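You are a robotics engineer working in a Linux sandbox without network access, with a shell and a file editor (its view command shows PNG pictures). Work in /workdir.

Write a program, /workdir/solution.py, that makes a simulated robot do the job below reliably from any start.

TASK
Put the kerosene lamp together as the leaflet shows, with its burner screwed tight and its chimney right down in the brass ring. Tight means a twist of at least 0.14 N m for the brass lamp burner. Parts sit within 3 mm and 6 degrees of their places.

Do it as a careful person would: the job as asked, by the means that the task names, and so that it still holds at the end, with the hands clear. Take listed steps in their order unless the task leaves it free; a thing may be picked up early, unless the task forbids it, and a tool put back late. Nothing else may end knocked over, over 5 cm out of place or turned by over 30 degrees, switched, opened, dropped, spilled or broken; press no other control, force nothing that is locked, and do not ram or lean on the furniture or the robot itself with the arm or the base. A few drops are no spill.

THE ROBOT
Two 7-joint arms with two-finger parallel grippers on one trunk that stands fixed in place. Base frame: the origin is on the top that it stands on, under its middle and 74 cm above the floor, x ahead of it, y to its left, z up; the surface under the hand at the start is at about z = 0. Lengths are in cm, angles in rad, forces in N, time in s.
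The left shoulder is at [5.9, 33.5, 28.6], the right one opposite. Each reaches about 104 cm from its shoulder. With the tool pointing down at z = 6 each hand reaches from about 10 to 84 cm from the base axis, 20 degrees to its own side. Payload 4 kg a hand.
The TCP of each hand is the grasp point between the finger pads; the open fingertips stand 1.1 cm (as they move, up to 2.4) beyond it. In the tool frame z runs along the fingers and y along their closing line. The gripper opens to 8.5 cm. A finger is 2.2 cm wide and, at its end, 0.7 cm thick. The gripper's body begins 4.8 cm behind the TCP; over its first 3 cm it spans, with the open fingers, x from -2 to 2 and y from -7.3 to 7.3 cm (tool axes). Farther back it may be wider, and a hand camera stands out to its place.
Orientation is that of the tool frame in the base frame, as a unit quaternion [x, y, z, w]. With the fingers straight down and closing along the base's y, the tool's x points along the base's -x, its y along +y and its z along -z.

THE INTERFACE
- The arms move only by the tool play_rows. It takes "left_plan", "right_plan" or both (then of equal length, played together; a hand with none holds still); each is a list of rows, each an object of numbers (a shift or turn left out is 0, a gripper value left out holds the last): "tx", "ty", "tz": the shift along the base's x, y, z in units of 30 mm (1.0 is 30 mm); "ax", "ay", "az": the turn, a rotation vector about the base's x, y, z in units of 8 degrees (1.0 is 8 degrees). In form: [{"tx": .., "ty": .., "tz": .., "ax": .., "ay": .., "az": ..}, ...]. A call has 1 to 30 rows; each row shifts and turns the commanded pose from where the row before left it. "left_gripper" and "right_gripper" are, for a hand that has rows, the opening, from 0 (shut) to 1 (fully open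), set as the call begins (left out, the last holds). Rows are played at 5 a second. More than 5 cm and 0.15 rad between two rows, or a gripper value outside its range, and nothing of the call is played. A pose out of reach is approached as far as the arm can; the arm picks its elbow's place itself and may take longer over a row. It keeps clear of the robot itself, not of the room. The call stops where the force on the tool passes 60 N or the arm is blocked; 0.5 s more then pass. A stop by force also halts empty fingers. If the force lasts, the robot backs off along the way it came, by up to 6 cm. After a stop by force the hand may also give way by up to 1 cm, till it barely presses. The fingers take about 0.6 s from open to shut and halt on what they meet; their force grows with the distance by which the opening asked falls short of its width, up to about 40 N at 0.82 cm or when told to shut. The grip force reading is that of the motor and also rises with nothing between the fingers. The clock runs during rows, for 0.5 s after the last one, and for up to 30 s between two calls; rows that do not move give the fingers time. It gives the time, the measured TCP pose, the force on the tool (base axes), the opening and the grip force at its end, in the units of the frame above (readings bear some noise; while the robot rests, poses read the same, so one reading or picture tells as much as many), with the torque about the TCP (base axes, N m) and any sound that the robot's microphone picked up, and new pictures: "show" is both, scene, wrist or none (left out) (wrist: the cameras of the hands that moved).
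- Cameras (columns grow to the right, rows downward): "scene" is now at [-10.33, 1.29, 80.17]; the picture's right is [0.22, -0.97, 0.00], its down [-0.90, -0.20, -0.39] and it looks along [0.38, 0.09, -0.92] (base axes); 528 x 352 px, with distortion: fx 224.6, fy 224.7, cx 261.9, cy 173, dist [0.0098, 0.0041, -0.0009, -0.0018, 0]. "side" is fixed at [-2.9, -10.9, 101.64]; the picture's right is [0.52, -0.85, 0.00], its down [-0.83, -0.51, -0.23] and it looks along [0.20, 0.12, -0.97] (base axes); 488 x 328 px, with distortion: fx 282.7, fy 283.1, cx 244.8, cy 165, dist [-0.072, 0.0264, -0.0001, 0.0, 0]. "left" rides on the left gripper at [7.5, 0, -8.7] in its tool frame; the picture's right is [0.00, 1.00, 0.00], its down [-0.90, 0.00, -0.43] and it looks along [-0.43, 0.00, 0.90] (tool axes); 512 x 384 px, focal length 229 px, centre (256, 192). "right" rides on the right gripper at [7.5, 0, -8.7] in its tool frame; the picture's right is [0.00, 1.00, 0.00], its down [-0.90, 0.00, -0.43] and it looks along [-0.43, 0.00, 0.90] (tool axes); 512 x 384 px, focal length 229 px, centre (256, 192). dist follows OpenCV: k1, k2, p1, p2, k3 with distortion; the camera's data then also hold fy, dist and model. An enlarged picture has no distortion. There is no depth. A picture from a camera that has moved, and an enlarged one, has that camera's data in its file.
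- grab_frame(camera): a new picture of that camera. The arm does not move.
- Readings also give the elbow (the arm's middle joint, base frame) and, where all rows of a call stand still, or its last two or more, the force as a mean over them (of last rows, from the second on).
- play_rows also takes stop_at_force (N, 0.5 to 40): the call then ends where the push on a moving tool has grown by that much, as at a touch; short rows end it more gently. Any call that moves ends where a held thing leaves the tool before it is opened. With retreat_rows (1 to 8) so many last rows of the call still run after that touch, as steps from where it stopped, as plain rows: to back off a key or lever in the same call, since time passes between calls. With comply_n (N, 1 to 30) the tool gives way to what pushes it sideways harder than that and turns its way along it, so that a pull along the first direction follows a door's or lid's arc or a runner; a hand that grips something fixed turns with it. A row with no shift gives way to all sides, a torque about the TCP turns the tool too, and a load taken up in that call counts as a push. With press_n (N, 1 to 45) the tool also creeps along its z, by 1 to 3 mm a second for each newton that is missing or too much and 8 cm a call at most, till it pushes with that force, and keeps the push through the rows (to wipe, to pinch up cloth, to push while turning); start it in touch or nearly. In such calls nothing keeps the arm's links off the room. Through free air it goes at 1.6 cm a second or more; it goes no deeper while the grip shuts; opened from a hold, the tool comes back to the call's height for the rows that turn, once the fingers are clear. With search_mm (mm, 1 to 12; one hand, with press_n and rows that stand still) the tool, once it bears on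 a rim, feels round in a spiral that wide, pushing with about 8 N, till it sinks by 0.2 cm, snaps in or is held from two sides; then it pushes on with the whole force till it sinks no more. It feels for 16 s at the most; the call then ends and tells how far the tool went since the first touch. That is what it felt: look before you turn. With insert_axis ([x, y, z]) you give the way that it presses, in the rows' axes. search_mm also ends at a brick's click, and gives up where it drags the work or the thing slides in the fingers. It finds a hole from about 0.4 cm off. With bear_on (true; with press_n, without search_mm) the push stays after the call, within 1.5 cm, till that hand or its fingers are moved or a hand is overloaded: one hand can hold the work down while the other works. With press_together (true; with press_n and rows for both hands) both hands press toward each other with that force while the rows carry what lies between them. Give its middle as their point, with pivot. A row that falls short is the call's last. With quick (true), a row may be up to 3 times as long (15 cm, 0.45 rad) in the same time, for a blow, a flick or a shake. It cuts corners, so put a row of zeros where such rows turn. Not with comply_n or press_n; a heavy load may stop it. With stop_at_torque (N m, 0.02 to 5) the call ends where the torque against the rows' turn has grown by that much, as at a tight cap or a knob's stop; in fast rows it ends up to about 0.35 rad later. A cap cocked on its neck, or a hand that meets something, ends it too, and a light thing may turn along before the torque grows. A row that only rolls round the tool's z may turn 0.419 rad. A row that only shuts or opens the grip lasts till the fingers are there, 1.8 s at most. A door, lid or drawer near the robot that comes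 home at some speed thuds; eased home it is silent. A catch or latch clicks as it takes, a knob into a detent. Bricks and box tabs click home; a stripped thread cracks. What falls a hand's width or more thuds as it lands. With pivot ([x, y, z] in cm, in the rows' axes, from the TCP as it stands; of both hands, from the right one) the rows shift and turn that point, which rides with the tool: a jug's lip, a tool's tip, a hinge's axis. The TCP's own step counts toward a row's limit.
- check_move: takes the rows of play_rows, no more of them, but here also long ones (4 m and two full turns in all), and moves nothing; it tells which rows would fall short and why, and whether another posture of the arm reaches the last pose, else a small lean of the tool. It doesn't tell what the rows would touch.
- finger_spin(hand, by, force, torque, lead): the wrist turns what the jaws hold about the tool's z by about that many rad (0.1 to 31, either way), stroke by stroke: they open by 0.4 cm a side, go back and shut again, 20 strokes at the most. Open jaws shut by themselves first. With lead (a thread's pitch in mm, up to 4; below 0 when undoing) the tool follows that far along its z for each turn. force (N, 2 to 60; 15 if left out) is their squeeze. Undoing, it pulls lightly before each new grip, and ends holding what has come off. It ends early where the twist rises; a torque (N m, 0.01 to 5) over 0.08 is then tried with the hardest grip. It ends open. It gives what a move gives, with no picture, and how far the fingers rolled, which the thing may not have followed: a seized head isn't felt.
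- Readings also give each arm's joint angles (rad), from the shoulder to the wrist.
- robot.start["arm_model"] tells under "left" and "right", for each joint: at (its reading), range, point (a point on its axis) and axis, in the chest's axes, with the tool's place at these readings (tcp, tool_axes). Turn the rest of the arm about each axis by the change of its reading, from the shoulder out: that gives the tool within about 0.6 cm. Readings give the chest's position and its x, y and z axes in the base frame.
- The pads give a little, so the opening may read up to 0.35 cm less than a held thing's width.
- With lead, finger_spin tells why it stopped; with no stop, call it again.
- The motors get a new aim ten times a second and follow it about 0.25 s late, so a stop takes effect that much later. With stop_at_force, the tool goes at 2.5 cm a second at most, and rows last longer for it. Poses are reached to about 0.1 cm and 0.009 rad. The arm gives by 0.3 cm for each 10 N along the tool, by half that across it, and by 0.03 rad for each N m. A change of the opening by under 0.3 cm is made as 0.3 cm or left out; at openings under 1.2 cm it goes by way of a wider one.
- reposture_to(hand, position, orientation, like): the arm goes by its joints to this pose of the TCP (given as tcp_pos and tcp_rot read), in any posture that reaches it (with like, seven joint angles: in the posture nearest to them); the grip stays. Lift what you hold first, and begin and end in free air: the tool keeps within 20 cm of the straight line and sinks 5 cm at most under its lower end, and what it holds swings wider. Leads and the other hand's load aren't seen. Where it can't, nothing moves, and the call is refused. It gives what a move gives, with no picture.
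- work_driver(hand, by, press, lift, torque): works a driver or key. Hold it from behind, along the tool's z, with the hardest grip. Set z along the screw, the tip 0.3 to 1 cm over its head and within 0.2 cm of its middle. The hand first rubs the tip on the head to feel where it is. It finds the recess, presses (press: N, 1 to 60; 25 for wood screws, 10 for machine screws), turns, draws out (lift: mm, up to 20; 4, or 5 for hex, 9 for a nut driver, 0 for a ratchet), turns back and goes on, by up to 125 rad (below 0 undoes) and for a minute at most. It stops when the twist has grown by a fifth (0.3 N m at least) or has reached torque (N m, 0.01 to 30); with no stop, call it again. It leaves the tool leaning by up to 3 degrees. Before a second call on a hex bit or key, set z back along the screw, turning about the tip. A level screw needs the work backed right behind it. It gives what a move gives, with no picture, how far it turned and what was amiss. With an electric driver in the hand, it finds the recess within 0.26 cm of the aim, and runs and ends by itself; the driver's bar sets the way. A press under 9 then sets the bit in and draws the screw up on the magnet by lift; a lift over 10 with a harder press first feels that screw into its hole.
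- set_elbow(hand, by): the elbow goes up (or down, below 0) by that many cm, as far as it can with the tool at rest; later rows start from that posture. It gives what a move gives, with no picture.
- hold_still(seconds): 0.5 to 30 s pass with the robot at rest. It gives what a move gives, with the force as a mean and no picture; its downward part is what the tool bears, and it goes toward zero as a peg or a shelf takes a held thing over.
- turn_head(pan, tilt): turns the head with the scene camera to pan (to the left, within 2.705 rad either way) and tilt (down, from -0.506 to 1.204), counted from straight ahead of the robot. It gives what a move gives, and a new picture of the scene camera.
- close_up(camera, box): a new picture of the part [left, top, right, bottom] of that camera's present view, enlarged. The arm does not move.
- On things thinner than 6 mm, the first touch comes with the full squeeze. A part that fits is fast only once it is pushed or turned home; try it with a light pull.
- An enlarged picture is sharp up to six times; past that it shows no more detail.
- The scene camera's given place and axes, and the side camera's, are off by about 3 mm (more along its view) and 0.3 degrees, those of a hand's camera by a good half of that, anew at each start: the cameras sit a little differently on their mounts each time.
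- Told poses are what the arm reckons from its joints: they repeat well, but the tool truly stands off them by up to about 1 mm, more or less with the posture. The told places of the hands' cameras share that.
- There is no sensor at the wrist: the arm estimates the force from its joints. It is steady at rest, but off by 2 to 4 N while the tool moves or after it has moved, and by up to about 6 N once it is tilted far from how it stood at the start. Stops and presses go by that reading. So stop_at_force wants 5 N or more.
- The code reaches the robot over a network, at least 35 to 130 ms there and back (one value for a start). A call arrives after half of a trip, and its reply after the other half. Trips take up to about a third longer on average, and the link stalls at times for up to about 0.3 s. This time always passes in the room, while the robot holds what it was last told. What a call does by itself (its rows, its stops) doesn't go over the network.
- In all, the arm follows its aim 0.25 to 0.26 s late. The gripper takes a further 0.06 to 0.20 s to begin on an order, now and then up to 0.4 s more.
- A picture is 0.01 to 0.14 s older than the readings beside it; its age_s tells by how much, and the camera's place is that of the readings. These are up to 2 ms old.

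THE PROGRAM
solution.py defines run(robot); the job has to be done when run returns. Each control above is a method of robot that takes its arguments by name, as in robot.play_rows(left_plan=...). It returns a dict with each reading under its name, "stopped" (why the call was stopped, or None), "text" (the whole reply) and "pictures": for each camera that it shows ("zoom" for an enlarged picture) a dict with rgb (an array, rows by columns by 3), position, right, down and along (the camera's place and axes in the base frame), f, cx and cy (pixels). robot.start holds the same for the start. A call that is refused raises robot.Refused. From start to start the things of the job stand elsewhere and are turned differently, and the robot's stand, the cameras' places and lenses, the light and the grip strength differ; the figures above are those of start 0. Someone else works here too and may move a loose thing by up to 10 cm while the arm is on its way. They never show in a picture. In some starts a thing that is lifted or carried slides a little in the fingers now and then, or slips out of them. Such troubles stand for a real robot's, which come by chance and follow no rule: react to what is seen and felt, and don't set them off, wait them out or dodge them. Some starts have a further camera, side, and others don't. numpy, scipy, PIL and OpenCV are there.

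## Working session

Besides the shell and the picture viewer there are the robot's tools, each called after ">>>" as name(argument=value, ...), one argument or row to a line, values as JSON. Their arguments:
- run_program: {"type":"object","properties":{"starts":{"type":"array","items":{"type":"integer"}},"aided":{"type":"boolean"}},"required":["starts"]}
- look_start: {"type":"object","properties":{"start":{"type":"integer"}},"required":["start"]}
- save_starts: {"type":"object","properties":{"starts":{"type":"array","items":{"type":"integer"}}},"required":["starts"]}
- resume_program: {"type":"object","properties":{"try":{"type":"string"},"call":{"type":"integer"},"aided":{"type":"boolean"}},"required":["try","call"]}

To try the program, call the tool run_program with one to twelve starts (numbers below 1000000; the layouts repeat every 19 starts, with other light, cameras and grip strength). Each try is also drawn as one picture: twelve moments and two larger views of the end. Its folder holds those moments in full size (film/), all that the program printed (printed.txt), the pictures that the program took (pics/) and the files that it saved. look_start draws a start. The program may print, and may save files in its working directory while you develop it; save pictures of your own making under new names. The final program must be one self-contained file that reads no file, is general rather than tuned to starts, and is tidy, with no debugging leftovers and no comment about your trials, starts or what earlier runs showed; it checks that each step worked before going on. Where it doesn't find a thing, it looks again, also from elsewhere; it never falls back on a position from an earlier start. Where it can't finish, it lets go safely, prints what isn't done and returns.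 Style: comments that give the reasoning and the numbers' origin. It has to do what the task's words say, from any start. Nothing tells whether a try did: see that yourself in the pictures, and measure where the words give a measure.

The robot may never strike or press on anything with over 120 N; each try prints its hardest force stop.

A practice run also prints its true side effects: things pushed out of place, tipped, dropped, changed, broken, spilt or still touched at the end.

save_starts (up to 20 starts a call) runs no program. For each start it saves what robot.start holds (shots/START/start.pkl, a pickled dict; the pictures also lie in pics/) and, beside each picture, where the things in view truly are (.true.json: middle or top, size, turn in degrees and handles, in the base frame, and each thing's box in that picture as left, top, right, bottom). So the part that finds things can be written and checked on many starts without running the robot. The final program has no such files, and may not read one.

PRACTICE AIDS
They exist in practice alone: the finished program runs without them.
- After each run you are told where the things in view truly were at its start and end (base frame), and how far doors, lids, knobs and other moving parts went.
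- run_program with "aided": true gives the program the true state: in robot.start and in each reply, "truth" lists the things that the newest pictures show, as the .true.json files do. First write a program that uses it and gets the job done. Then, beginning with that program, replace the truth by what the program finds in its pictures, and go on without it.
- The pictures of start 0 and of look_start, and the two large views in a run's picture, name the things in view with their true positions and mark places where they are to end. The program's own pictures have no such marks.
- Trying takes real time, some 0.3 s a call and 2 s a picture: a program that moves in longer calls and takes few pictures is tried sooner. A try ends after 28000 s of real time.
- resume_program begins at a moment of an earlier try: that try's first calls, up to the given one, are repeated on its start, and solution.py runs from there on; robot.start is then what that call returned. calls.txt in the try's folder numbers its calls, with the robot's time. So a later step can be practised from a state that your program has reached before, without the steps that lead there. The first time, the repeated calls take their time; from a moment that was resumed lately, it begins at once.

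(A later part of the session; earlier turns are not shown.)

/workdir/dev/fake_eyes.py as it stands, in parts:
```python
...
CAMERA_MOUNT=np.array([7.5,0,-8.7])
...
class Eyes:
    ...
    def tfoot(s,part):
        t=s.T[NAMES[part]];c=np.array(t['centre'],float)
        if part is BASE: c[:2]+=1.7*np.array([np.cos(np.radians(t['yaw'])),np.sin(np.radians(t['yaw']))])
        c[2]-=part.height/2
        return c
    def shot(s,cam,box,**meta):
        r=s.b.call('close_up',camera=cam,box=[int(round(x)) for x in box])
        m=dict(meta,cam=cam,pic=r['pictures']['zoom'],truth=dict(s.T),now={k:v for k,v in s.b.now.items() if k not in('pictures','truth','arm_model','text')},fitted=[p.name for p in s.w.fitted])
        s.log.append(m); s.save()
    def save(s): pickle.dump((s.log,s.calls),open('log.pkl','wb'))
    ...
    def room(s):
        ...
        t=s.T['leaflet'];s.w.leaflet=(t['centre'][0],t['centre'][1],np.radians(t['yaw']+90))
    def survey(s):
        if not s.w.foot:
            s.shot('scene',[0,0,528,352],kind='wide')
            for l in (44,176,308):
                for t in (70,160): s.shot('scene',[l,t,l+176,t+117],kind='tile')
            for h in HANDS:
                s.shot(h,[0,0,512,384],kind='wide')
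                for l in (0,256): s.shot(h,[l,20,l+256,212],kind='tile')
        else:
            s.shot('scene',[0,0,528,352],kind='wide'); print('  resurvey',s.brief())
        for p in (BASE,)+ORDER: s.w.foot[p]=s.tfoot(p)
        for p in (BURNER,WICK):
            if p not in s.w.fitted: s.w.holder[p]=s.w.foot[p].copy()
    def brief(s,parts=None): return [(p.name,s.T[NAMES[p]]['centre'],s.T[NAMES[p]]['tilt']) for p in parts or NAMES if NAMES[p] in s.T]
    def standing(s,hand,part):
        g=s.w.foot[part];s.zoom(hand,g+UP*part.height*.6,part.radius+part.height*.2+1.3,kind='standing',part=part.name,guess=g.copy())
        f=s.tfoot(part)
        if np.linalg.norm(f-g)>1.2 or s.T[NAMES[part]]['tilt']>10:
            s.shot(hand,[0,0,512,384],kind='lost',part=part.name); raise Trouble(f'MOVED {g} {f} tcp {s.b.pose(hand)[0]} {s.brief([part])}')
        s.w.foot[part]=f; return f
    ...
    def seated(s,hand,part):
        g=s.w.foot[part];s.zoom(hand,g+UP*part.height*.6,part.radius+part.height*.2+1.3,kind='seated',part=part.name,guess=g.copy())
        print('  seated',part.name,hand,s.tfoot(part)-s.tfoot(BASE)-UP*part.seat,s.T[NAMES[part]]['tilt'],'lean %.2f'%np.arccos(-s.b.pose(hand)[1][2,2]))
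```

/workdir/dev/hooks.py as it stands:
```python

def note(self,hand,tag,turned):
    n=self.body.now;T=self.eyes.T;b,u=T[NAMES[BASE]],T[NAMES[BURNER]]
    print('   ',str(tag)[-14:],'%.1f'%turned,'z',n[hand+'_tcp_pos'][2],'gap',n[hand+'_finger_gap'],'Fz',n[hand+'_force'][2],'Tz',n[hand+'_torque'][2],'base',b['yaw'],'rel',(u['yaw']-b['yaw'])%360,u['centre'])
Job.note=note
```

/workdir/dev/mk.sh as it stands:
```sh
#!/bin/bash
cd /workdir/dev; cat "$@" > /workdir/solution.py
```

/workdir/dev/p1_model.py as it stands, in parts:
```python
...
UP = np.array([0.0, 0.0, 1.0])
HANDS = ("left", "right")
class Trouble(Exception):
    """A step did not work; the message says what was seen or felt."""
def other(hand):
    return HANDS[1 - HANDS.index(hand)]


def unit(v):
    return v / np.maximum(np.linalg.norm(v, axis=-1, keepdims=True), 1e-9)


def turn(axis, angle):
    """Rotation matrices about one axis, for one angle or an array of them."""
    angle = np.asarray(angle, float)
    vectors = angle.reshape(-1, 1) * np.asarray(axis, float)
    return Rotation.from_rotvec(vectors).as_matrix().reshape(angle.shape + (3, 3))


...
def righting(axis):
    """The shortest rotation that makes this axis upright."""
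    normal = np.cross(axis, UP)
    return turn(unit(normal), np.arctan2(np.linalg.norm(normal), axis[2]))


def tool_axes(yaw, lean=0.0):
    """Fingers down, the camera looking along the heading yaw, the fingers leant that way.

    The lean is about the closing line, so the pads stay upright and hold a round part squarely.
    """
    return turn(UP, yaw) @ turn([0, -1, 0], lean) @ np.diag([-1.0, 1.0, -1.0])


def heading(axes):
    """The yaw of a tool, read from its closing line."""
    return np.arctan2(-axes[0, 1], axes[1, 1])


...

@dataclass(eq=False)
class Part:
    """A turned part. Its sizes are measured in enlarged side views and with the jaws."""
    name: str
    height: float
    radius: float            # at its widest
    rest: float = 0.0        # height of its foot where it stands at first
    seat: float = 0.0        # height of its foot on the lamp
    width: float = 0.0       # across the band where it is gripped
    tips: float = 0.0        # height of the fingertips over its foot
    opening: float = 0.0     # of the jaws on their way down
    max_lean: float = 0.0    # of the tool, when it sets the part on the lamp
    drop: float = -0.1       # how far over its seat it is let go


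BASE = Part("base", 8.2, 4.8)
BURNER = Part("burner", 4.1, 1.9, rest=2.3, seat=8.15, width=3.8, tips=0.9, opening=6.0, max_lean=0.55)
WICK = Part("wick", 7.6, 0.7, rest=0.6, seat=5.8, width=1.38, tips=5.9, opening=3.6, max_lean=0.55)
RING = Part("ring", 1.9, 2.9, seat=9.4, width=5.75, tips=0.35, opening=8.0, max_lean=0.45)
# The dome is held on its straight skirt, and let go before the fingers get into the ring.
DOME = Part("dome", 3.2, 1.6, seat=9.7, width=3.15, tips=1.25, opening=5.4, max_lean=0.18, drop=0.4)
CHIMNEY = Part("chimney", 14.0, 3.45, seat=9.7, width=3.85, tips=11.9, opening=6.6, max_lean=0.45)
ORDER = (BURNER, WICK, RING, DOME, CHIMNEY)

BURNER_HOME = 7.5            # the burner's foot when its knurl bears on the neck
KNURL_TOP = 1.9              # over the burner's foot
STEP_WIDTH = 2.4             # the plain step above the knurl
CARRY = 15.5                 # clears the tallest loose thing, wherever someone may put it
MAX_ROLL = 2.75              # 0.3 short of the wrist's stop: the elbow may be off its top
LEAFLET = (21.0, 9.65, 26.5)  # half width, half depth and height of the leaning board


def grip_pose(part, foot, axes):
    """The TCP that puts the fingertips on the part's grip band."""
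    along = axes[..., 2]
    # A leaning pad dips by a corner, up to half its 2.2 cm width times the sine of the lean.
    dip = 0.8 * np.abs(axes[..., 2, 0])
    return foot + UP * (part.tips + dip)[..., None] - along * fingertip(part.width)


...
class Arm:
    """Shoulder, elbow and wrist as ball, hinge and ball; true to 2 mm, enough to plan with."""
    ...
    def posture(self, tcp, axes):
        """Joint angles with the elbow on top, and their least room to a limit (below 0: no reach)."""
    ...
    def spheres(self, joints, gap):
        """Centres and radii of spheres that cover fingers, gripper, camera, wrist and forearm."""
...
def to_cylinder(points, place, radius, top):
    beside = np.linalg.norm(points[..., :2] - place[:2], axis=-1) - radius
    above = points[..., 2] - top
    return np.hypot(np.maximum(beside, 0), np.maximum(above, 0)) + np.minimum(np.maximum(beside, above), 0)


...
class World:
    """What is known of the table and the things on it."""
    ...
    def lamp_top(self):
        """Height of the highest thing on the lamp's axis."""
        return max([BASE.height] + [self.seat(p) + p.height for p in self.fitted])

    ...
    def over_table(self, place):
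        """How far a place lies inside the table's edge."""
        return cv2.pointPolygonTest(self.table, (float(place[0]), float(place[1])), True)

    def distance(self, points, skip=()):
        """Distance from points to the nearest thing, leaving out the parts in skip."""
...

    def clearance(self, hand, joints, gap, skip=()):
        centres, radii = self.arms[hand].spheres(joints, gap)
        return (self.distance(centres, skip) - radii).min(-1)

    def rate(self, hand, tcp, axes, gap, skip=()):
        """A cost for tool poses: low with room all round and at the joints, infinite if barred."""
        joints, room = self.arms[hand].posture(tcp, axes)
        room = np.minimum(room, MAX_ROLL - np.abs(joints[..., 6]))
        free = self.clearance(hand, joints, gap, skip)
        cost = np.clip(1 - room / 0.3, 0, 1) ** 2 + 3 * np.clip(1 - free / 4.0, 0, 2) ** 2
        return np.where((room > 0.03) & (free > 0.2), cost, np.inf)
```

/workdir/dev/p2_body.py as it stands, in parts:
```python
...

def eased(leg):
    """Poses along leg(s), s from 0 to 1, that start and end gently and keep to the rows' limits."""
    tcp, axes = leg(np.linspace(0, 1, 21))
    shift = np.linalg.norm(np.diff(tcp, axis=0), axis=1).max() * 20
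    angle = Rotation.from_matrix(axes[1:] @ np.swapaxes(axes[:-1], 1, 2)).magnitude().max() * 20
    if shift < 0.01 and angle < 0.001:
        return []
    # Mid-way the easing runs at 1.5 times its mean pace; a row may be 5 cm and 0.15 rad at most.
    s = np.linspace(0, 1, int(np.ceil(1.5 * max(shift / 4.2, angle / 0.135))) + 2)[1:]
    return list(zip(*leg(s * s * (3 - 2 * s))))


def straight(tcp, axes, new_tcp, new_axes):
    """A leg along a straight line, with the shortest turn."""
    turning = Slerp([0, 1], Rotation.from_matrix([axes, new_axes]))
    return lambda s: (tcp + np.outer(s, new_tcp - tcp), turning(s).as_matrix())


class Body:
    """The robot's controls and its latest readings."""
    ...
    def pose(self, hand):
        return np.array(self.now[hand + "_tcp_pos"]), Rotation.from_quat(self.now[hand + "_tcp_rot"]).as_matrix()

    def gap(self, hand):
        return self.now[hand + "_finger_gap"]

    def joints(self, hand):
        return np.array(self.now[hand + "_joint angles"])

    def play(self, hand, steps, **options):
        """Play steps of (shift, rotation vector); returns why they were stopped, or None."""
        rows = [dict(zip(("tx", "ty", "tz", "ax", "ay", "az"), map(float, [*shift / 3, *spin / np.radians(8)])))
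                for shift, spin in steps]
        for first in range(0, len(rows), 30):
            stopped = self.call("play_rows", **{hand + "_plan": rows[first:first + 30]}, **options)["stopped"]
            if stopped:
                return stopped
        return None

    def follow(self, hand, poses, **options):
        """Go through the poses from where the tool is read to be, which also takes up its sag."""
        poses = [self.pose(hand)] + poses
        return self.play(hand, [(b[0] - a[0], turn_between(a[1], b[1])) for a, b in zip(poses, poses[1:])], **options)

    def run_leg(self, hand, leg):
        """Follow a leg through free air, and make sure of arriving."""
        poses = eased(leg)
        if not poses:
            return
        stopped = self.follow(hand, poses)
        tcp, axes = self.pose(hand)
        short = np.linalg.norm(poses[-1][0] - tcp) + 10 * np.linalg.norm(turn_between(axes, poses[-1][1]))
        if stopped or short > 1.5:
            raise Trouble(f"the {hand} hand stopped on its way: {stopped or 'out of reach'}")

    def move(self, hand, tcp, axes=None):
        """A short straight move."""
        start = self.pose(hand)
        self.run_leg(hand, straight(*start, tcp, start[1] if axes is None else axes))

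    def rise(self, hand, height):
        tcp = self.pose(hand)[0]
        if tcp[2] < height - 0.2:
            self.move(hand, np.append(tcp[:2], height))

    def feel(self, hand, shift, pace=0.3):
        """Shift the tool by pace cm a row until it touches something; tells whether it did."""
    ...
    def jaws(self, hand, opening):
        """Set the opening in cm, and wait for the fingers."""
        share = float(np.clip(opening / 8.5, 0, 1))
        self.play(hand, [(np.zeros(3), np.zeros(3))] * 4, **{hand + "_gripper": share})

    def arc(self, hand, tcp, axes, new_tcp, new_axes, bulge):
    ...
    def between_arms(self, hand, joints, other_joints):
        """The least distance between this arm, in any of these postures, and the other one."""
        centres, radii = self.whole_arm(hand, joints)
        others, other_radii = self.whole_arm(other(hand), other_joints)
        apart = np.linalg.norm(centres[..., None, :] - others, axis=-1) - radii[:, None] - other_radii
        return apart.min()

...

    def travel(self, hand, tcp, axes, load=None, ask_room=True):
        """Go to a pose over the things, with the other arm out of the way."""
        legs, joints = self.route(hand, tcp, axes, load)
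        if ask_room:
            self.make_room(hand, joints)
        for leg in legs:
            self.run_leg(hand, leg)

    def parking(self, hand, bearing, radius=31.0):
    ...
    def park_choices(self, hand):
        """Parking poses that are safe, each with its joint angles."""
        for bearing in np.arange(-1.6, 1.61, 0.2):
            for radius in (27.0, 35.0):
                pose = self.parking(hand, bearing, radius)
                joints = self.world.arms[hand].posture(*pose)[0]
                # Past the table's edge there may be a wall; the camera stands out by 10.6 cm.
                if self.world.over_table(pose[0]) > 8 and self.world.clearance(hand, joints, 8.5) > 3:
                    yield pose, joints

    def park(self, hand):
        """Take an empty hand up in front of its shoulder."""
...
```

View /workdir/runs/013_start0/film.png

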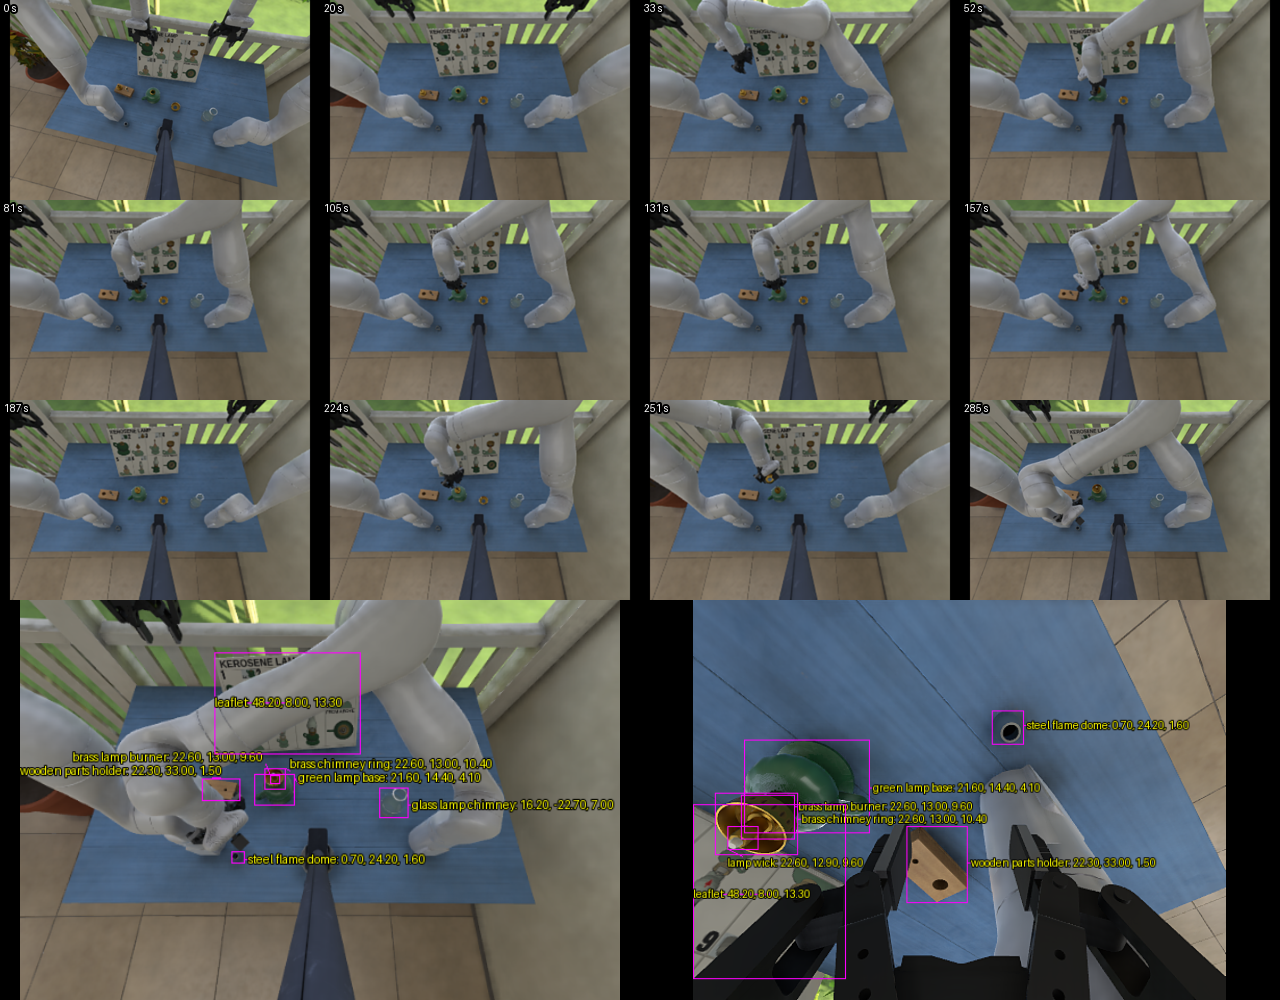

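```bash
cd /workdir; python3 - <<'E'
s=open('dev/p1_model.py').read()
a=s.index('@dataclass'); b=s.index('def grip_pose')
s=s[:a]+'''@dataclass(eq=False)
class Part:
    """A turned part. Its sizes are measured in enlarged side views and with the jaws."""
    name: str
    height: float
    radius: float            # at its widest
    rest: float = 0.0        # height of its foot where it stands at first
    seat: float = 0.0        # height of its foot on the lamp
    catch: float = 0.0       # this far over its seat it is already captive, and may be let go
    drop: float = -0.1       # how far over its seat the hand takes it
    width: float = 0.0       # across the band where it is gripped
    tips: float = 0.0        # height of the fingertips over its foot
    opening: float = 0.0     # of the jaws on their way down
    max_lean: float = 0.55   # of the tool, when it sets the part on the lamp


BASE = Part("base", 8.2, 4.8)
BURNER = Part("burner", 4.1, 1.9, rest=2.3, seat=8.15, catch=0.25, width=3.8, tips=0.9, opening=6.0)
WICK = Part("wick", 7.6, 0.7, rest=0.6, seat=5.8, catch=2.0, width=1.38, tips=5.9, opening=3.6)
RING = Part("ring", 1.9, 2.9, seat=9.4, catch=0.85, width=5.75, tips=0.35, opening=8.0, max_lean=0.45)
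# The dome is held on its straight skirt, and let go before the fingers get into the ring.
DOME = Part("dome", 3.2, 1.6, seat=9.7, catch=0.7, drop=0.4, width=3.15, tips=1.25, opening=5.4, max_lean=0.18)
CHIMNEY = Part("chimney", 14.0, 3.45, seat=9.7, catch=0.8, width=3.85, tips=11.9, opening=6.6, max_lean=0.45)
ORDER = (BURNER, WICK, RING, DOME, CHIMNEY)

BURNER_HOME = 7.5            # the burner's foot when its knurl bears on the neck
PITCH = 0.2                  # of its thread
CARRY = 15.5                 # clears the tallest loose thing, wherever someone may put it
MAX_ROLL = 2.75              # 0.3 short of the wrist's stop, as the elbow may be off its top
LEAFLET = (21.0, 9.65, 26.5)  # half width, half depth and height of the leaning board


'''+s[b:]
a=s.index('    def clearance(')
s=s[:a]+'''    def clearance(self, hand, joints, gap, skip=()):
        centres, radii = self.arms[hand].spheres(joints, gap)
        # The other arm can be swung aside, all but its upper arm, which stays about upright.
        column = to_cylinder(centres, self.arms[other(hand)].shoulder, 6.5, 75.0)
        free = np.minimum(self.distance(centres, skip), column) - radii
        return np.minimum(free.min(-1), 2 * (centres[..., 2] - radii)[..., FINGERS:].min(-1))

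'''+s[s.index('    def rate('):]
s=s.replace('''MAX_ROLL =''','''FINGERS = 6                  # so many of an arm's spheres are fingers, which may come down to the table
MAX_ROLL =''')
open('dev/p1_model.py','w').write(s)

s=open('dev/p2_body.py').read()
s=s.replace('''        share = float(np.clip(opening / 8.5, 0, 1))
        self.play(hand, [(np.zeros(3), np.zeros(3))] * 4, **{hand + "_gripper": share})
''','''        self.play(hand, [STILL], opening)
''')
s=s.replace('''    def play(self, hand, steps, **options):
        """Play steps of (shift, rotation vector); returns why they were stopped, or None."""
''','''    def play(self, hand, steps, opening=None, **options):
        """Play steps of (shift, rotation vector); returns why they were stopped, or None."""
        if opening is not None:
            options[hand + "_gripper"] = float(opening / 8.5)
''')
s=s.replace('''def eased(leg):''','''STILL = (np.zeros(3), np.zeros(3))


def eased(leg):''')
s=s.replace('''    def run_leg(self, hand, leg):
        """Follow a leg through free air, and make sure of arriving."""
        poses = eased(leg)
''','''    def run(self, hand, legs, opening=None):
        """Follow legs through free air, and make sure of arriving."""
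        poses = [pose for leg in legs for pose in eased(leg)]
''').replace("        stopped = self.follow(hand, poses)\n","        stopped = self.follow(hand, poses, opening=opening)\n")
s=s.replace('''    def move(self, hand, tcp, axes=None):
        """A short straight move."""
        start = self.pose(hand)
        self.run_leg(hand, straight(*start, tcp, start[1] if axes is None else axes))
''','''    def move(self, hand, *places, axes=None):
        """Go in straight lines through these places."""
        poses = [self.pose(hand)]
        poses += [(place, poses[0][1] if axes is None else axes) for place in places]
        self.run(hand, [straight(*a, *b) for a, b in zip(poses, poses[1:])])
''')
s=s.replace("def travel(self, hand, tcp, axes, load=None, ask_room=True):","def travel(self, hand, tcp, axes, load=None, opening=None, ask_room=True):")
s=s.replace('''        for leg in legs:
            self.run_leg(hand, leg)
''','''        self.run(hand, legs, opening)
''')
s=s.replace("for radius in (27.0, 35.0):","for radius in (27.0, 35.0, 45.0):")
open('dev/p2_body.py','w').write(s)
E
cat > dev/p4_job.py <<'E'


# ---------------------------------------------------------------- the job

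YAWS = np.linspace(-np.pi, np.pi, 24, endpoint=False)
LEANS = (0.0, 0.09, -0.09, 0.18, -0.18, 0.3, -0.3, 0.45, -0.45, 0.55, -0.55, -0.7, -0.85)
PRESS = 15.0                 # holds the lamp by friction on the table, up to about 0.3 N m
TWIST = 0.2                  # the 0.14 N m asked for, and a margin for the reading
FREE_THREAD = 18.2           # the thread has three turns; this much of it runs freely


def hover(tcp, axes, tips):
    """The TCP straight over this one with the fingertips at the given height."""
    return np.concatenate([tcp[..., :2], tips - 2.4 * axes[..., 2:, 2]], -1)


@dataclass
class Load:
    """A part in a hand."""
    hand: str
    part: Part
    foot: np.ndarray         # in the tool frame
    for_lamp: bool           # False if it has to be set down and gripped anew first


class Job:
    def __init__(self, robot):
        self.world = World({hand: Arm(robot.start, hand) for hand in HANDS})
        self.body = Body(robot, self.world)
        self.eyes = Eyes(self.body, self.world)
        self.load = None
        self.tried = []          # (hand, axes) of the grips tried on the present part

    def over_lamp(self, part, axes, foot):
        """TCPs for a held part: to look at the lamp from, over the lamp, and on its seat."""
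        lamp = self.world.foot[BASE]
        seat = lamp + UP * part.seat - axes @ foot
        above = seat + UP * (max(CARRY, self.world.lamp_top() + 2) - part.seat)
        # Stand back so that the lamp's top shows 17 degrees up the picture, clear of the load.
        camera, sight = above + axes @ CAMERA_MOUNT, axes @ unit(np.array([-0.15, 0.0, 1.0]))
        seen = camera + sight * ((part.seat + 1 - camera[..., 2]) / sight[..., 2])[..., None]
        return above + (lamp - seen) * [1, 1, 0], above, seat

    def best_place(self, hand, part, upright, foot):
        """The cost and the axes of the best heading for a tool that holds the part upright."""
        axes = turn(UP, YAWS) @ upright
        cost = sum(self.world.rate(hand, tcp, axes, part.opening, (part, BASE))
                   for tcp in self.over_lamp(part, axes, foot)) / 2 + 0.05 * np.abs(YAWS)
        return cost.min(), axes[cost.argmin()]

    def plan(self, part):
        """The hand and the tool axes that suit the part best, and whether they suit the lamp too."""
        foot, choices = self.world.foot[part], []
        for hand in HANDS:
            arm = self.world.arms[hand]
            for lean in LEANS:
                axes = tool_axes(YAWS, lean)
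                tcp = grip_pose(part, foot, axes)
                cost = self.world.rate(hand, tcp, axes, part.opening, (part,))
                cost += self.world.rate(hand, tcp + UP * max(CARRY - foot[2], 4), axes, part.opening, (part,))
                cost += 0.05 * np.abs(arm.posture(tcp, axes)[0][:, 6]) + 4 * abs(lean)
                cost += np.linalg.norm((foot - arm.shoulder)[:2]) / 100
                for old in (old for old_hand, old in self.tried if old_hand == hand):
                    cost += 0.5 + 2 * (Rotation.from_matrix(axes @ old.T).magnitude() < 0.6)
                best = cost.argmin()
                if np.isfinite(cost[best]) and abs(lean) <= part.max_lean:
                    place, _ = self.best_place(hand, part, axes[best], (foot - tcp[best]) @ axes[best])
                    choices.append((cost[best] + place, hand, axes[best], True))
                if part is not WICK:  # which can't stand by itself
                    choices.append((cost[best] + 5, hand, axes[best], False))
        cost, *choice = min(choices, key=lambda choice: choice[0], default=[np.inf])
        if not np.isfinite(cost):
            raise Trouble(f"no hand can get at the {part.name}")
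        return choice

    def pick(self, part):
        body, world = self.body, self.world
        hand, axes, for_lamp = self.plan(part)
        self.tried.append((hand, axes))
        foot = world.foot[part]
        top = foot[2] + part.height
        body.travel(hand, hover(grip_pose(part, foot, axes), axes, max(CARRY, top + 4)), axes, opening=part.opening)
        # Look on arriving and again from close by: the part may have been moved meanwhile.
        foot = self.eyes.standing(hand, part)
        body.move(hand, hover(grip_pose(part, foot, axes), axes, top + 0.8), axes=axes)
        foot = self.eyes.standing(hand, part)
        tcp = grip_pose(part, foot, axes)
        if np.linalg.norm((tcp - body.pose(hand)[0])[:2]) > 0.3:
            body.move(hand, np.append(tcp[:2], body.pose(hand)[0][2]), axes=axes)
        if body.feel(hand, tcp - body.pose(hand)[0], 0.5):
            raise Trouble(f"the fingers met something beside the {part.name}")
        body.jaws(hand, 0)
        tcp, axes = body.pose(hand)
        self.load = Load(hand, part, (foot - tcp) @ axes, for_lamp)
        self.check_grip()
        body.move(hand, tcp + UP * max(CARRY - foot[2], 4))
        self.check_grip()

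    def holding(self):
        return self.load is not None and abs(self.body.gap(self.load.hand) - self.load.part.width) < 0.5

    def check_grip(self):
        if not self.holding():
            raise Trouble(f"the jaws stand at {self.body.gap(self.load.hand):.1f} cm, not at the part's width")

    def measure_load(self):
        """See how the part sits in the fingers; returns the tool axes that make it upright."""
        self.check_grip()
        load = self.load
        tcp, axes = self.body.pose(load.hand)
        foot, axis = self.eyes.held(load.hand, load.part, tcp + axes @ load.foot)
        load.foot = (foot - tcp) @ axes
        return righting(axis) @ axes

    def release(self):
        load, self.load = self.load, None
        self.body.jaws(load.hand, load.part.opening)
        tcp, axes = self.body.pose(load.hand)
        self.world.foot[load.part] = tcp + axes @ load.foot
        top = self.world.foot[load.part][2] + load.part.height
        self.body.rise(load.hand, hover(tcp, axes, max(CARRY, top + 2))[2])

    def set_aside(self):
        """Stand the load on a free spot of the table, where it can be gripped from straight above."""
        body, world, load = self.body, self.world, self.load
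        shoulder = world.arms[load.hand].shoulder * [1, 1, 0]
        spots = [shoulder + radius * turn(UP, bearing)[:, 0]
                 for radius in (29, 34, 40, 46) for bearing in np.arange(-1.5, 1.51, 0.15)]
        axes, choices = turn(UP, YAWS) @ body.pose(load.hand)[1], []
        for spot in (spot for spot in spots if world.over_table(spot) > 10):
            free = world.distance(spot, (load.part,)) - load.part.radius
            cost = world.rate(load.hand, spot - axes @ load.foot, axes, load.part.opening, (load.part,))
            cost += 0.05 * np.abs(YAWS) + max(8 - free, 0) ** 2 + np.linalg.norm(spot - world.foot[BASE]) / 30
            choices.append((cost.min(), spot, axes[cost.argmin()]))
        _, spot, axes = min(choices, key=lambda choice: choice[0])
        body.travel(load.hand, spot + UP * CARRY - axes @ load.foot, axes, load.part)
        axes = self.measure_load()
        body.move(load.hand, spot + UP * 1.5 - axes @ load.foot, axes=axes)
        body.feel(load.hand, -2.0 * UP, 0.25)
        self.release()

    def set_on_lamp(self):
        body, world, load = self.body, self.world, self.load
        hand, part = load.hand, load.part
        _, axes = self.best_place(hand, part, body.pose(hand)[1], load.foot)
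        body.travel(hand, self.over_lamp(part, axes, load.foot)[0], axes, part)
        # One camera measures both lamp and load from one pose, so the error of its mount cancels.
        self.eyes.lamp(hand)
        axes = self.measure_load()
        _, above, seat = self.over_lamp(part, axes, load.foot)
        body.move(hand, above, seat + UP * (world.lamp_top() + 0.8 - part.seat), axes=axes)
        body.feel(hand, seat + UP * part.drop - body.pose(hand)[0], 0.3)
        high = body.pose(hand)[0][2] - seat[2]
        print(part.name, "set down", round(high, 2))
        if high > part.catch:
            raise Trouble(f"the {part.name} stops {high:.1f} cm over its seat")
        self.release()
        world.foot[part] = world.foot[BASE] + UP * part.seat
        world.fitted.append(part)
        self.eyes.seated(hand, part)

    def strokes(self):
        """The hand, first heading and angle of the longest free stroke round the lamp's axis."""
        yaws, choices = np.arange(-np.pi, np.pi + 3.8, 0.1), []
        axes = tool_axes(yaws)
        tcp = grip_pose(BURNER, self.world.foot[BASE] + UP * BURNER_HOME, axes)
        for hand in HANDS:
            cost = self.world.rate(hand, tcp, axes, BURNER.opening, (BASE,))
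            cost += 0.1 * self.world.arms[hand].posture(tcp, axes)[0][:, 6] ** 2
            for count in (38, 32, 24, 12):
                worst = np.lib.stride_tricks.sliding_window_view(cost, count).max(1)
                choices.append((worst.min() - 0.05 * count, hand, yaws[worst.argmin() + count - 1], 0.1 * (count - 1)))
        cost, hand, yaw, angle = min(choices)
        if not np.isfinite(cost):
            raise Trouble("no hand has room to turn the burner")
        return hand, yaw, angle

    def stroke(self, hand, angle, pace, press):
        """Grip the knurl, press, turn clockwise and let go; returns the angle and the twist held."""
        body, count = self.body, int(np.ceil(angle / pace))
        before = heading(body.pose(hand)[1])
        body.jaws(hand, 0)
        if abs(body.gap(hand) - BURNER.width) > 0.4:
            raise Trouble("the jaws don't find the burner's knurl")
        stopped = body.play(hand, [STILL] * 2 + [(np.zeros(3), -UP * angle / count)] * count, press_n=press)
        held = body.now[hand + "_torque"][2]
        self.note(hand, stopped, angle)
        body.jaws(hand, 5.0)
        return (before - heading(body.pose(hand)[1]) + 0.5) % (2 * np.pi) - 0.5, held - body.now[hand + "_torque"][2]

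    def screw(self):
        body, world = self.body, self.world
        hand, yaw, reach = self.strokes()
        axes = tool_axes(yaw)
        body.travel(hand, hover(world.foot[BASE], axes, CARRY), axes, opening=5.0)
        self.eyes.lamp(hand)
        tcp = grip_pose(BURNER, world.foot[BASE] + UP * BURNER.seat, axes)
        body.move(hand, tcp + UP * 3.6, axes=axes)
        if body.feel(hand, tcp - body.pose(hand)[0], 0.5):
            raise Trouble("the fingers met something beside the burner")
        turned, twist, press = 0.0, 0.0, PRESS
        while twist < TWIST:
            if turned > 26:
                raise Trouble("the burner turns and turns without getting tight")
            free = FREE_THREAD - turned
            angle, pace = (min(free, reach), 0.3) if free > 0.5 else (0.45, 0.06)
            # Turn back only as far as the stroke needs, and follow the thread down.
            here = body.pose(hand)
            back = max(angle - reach + (yaw - heading(here[1]) + 0.5) % (2 * np.pi) - 0.5, 0)
            goal = tcp - UP * min(turned * PITCH / (2 * np.pi), BURNER.seat - BURNER_HOME)
            count = int(back / 0.35) + 1
            body.play(hand, [(goal - here[0], np.zeros(3))] + [(np.zeros(3), UP * back / count)] * count)
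            angle, twist = self.stroke(hand, angle, pace, press)
            turned += angle
            print("      turned %.2f twist %.2f" % (turned, twist))
            if free > 0.5:
                twist = 0
            elif twist > 0.1:
                press += 3
        self.note(hand, "end", turned)
        body.rise(hand, CARRY + 2.4)
        world.foot[BURNER][2] = BURNER_HOME
        self.eyes.lamp(hand)

    def fit(self, part):
        self.tried = []
        for attempt in range(7):
            try:
                if self.load is None:
                    self.pick(part)
                if self.load.for_lamp:
                    return self.set_on_lamp()
                self.set_aside()
                self.tried = []
            except Trouble as trouble:
                print(f"{part.name}: {trouble}")
                self.recover(part)
        raise Trouble(f"the {part.name} is not on the lamp")

    def recover(self, part):
        if self.load and not self.holding():
            self.body.jaws(self.load.hand, part.opening)
            self.load = None
        for hand in HANDS:
            self.body.rise(hand, 28)
        self.eyes.survey(self.load)

    def do(self):
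        for hand in HANDS:
            self.body.rise(hand, 42)
        self.eyes.room()
        for hand in sorted(HANDS, key=lambda hand: abs(self.body.pose(hand)[0][1])):
            self.body.park(hand)
        self.eyes.survey()
        for part in ORDER:
            self.fit(part)
            if part is BURNER:
                self.screw()
            for hand in HANDS:
                if abs(self.body.joints(hand)[2]) > 1.0 or part is CHIMNEY:
                    self.body.park(hand)


def run(robot):
    job = Job(robot)
    try:
        job.do()
    except Trouble as trouble:
        print("Not done:", trouble)
E
python3 - <<'E'
s=open('/workdir/dev/fake_eyes.py').read()
s=s.replace("def survey(s):","def survey(s,load=None):").replace("for p in (BASE,)+ORDER: s.w.foot[p]=s.tfoot(p)","for p in (BASE,)+ORDER: s.w.foot[p]=s.tfoot(p)").replace("if p not in s.w.fitted: s.w.holder","if p not in s.w.fitted and not load: s.w.holder")
s=s.replace("print('  resurvey',s.brief())","print('  resurvey',s.brief()); [s.shot(h,[0,0,512,384],kind='wide') for h in HANDS]")
open('/workdir/dev/fake_eyes.py','w').write(s)
E
dev/mk.sh p1_model.py p2_body.py fake_eyes.py p4_job.py hooks.py
cat > tmp/offplan.py <<'E'
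import sys,pickle,json,glob,time;sys.path.insert(0,'/workdir')
import solution as S
from solution import *
def world(i):
    s=pickle.load(open(f'shots/{i}/start.pkl','rb'));T={}
    for f in glob.glob(f'shots/{i}/pics/*.true.json'):
        for t in json.load(open(f))['things']: T[t['name']]=t
    j=Job.__new__(Job);j.world=w=World({h:Arm(s,h) for h in HANDS});j.tried=[]
    N={BASE:'green lamp base',BURNER:'brass lamp burner',WICK:'lamp wick',RING:'brass chimney ring',DOME:'steel flame dome',CHIMNEY:'glass lamp chimney'}
    for p,n in N.items():
        t=T[n];c=np.array(t['centre'],float);c[2]-=p.height/2
        if p is BASE:c[:2]+=1.7*np.array([np.cos(np.radians(t['yaw'])),np.sin(np.radians(t['yaw']))])
        w.foot[p]=c
    w.holder={p:w.foot[p].copy() for p in (BURNER,WICK)}
    t=T['leaflet'];w.leaflet=(t['centre'][0],t['centre'][1],np.radians(t['yaw']+90))
    return j
if __name__=='__main__':
  for i in range(19):
    j=world(i);o=[];t0=time.time()
    for p in ORDER:
        try: h,ax,fl=j.plan(p);o.append('%s:%s%+.2f%s'%(p.name,h[0],np.arcsin(ax[2,0]),'' if fl else ' RELAY'))
        except Trouble as e:o.append(p.name+':NONE')
        j.world.fitted.append(p)
        if p is BURNER: o.append('screw:%s %.1f'%j.strokes()[::2])
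    print(i,*o,'%.1fs'%(time.time()-t0))
E
python3 tmp/offplan.py
```

```text
0 burner:r+0.09 screw:right 3.7 wick:r+0.00 ring:l+0.00 dome:r-0.18 chimney:l-0.09 0.4s
1 burner:r-0.09 screw:left 3.7 wick:r+0.00 ring:l+0.00 dome:l+0.00 chimney:r+0.00 0.4s
2 burner:l-0.30 screw:right 3.7 wick:l-0.09 ring:r+0.00 dome:l+0.00 chimney:l+0.00 0.4s
3 burner:r-0.18 screw:left 3.7 wick:r+0.00 ring:r+0.00 dome:l-0.09 chimney:l+0.00 0.4s
4 burner:r+0.09 screw:right 3.7 wick:r+0.00 ring:l+0.00 dome:l+0.00 chimney:r+0.00 0.4s
5 burner:r+0.00 screw:left 3.7 wick:r+0.00 ring:l+0.00 dome:l+0.00 chimney:r+0.00 0.4s
6 burner:l-0.18 screw:right 3.7 wick:r+0.09 ring:r-0.09 dome:r+0.00 chimney:l+0.00 0.4s
7 burner:l+0.00 screw:right 3.7 wick:l+0.00 ring:l+0.00 dome:r+0.00 chimney:l+0.00 0.3s
8 burner:r+0.00 screw:left 3.7 wick:r+0.00 ring:l+0.00 dome:l+0.00 chimney:r+0.00 0.4s
9 burner:r+0.00 screw:left 3.7 wick:r+0.00 ring:l+0.00 dome:l+0.00 chimney:r+0.00 0.3s
10 burner:r-0.09 screw:left 2.3 wick:r-0.09 ring:l+0.00 dome:l+0.00 chimney:r+0.00 0.4s
11 burner:l+0.00 screw:right 3.7 wick:l+0.00 ring:r+0.09 dome:l+0.00 chimney:r+0.00 0.3s
12 burner:l-0.30 screw:right 3.7 wick:l-0.45 ring:l+0.00 dome:l-0.09 chimney:l+0.00 0.3s
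13 burner:r+0.00 screw:right 3.7 wick:r+0.00 ring:l-0.30 dome:l+0.00 chimney:r-0.09 0.4s
14 burner:l-0.18 screw:right 2.3 wick:l-0.18 ring:r+0.00 dome:r+0.00 chimney:l-0.09 0.4s
15 burner:r+0.00 screw:left 3.7 wick:r+0.00 ring:l+0.00 dome:r+0.00 chimney:r+0.00 0.4s
16 burner:l-0.55 screw:right 3.7 wick:r-0.09 ring:l+0.00 dome:l+0.00 chimney:r-0.18 0.3s
17 burner:l+0.00 screw:right 3.7 wick:l+0.09 ring:l+0.09 dome:l+0.09 chimney:r+0.00 0.4s
18 burner:r-0.09 screw:right 3.7 wick:r+0.00 ring:l-0.09 dome:r+0.00 chimney:r+0.00 0.4s
```

```bash
cd /workdir; python3 - <<'E'
import sys,pickle;sys.path[:0]=['/workdir','tmp']
from offplan import *
log,calls=pickle.load(open('runs/013_start0/log.pkl','rb'))
j=world(0);b=Body.__new__(Body);b.world=j.world
print(len(calls))
print(open('runs/013_start0/calls.txt').read()[-120:])
import os;print(sorted(os.listdir('runs/013_start0/film')))
E
cat >> dev/hooks.py <<'E'
_run=Body.run
def run_logged(self,hand,legs,opening=None):
    try: _run(self,hand,legs,opening)
    except Trouble:
        n=self.now;print('   RUNFAIL',[l for l in n['text'].split('\n') if 'row' in l],n[hand+'_tcp_pos'],'goal',legs[-1](np.array([1.]))[0],self.joints(hand),self.joints(other(hand)),'apart',self.between_arms(hand,self.joints(hand),self.joints(other(hand))),'clear',self.world.clearance(hand,self.joints(hand),5.));raise
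Body.run=run_logged
_do=Job.do
def do(self):
    try:_do(self)
    finally:self.eyes.save()
Job.do=do
E
dev/mk.sh p1_model.py p2_body.py fake_eyes.py p4_job.py hooks.py
```

```text
125
play_rows
129 278.1 s play_rows
130 281.1 s play_rows
131 282.8 s play_rows
132 284.2 s play_rows
133 285.1 s play_rows

['00_0s.png', '01_20s.png', '02_33s.png', '03_52s.png', '04_81s.png', '05_105s.png', '06_131s.png', '07_157s.png', '08_187s.png', '09_224s.png', '10_251s.png', '11_285s.png']
```

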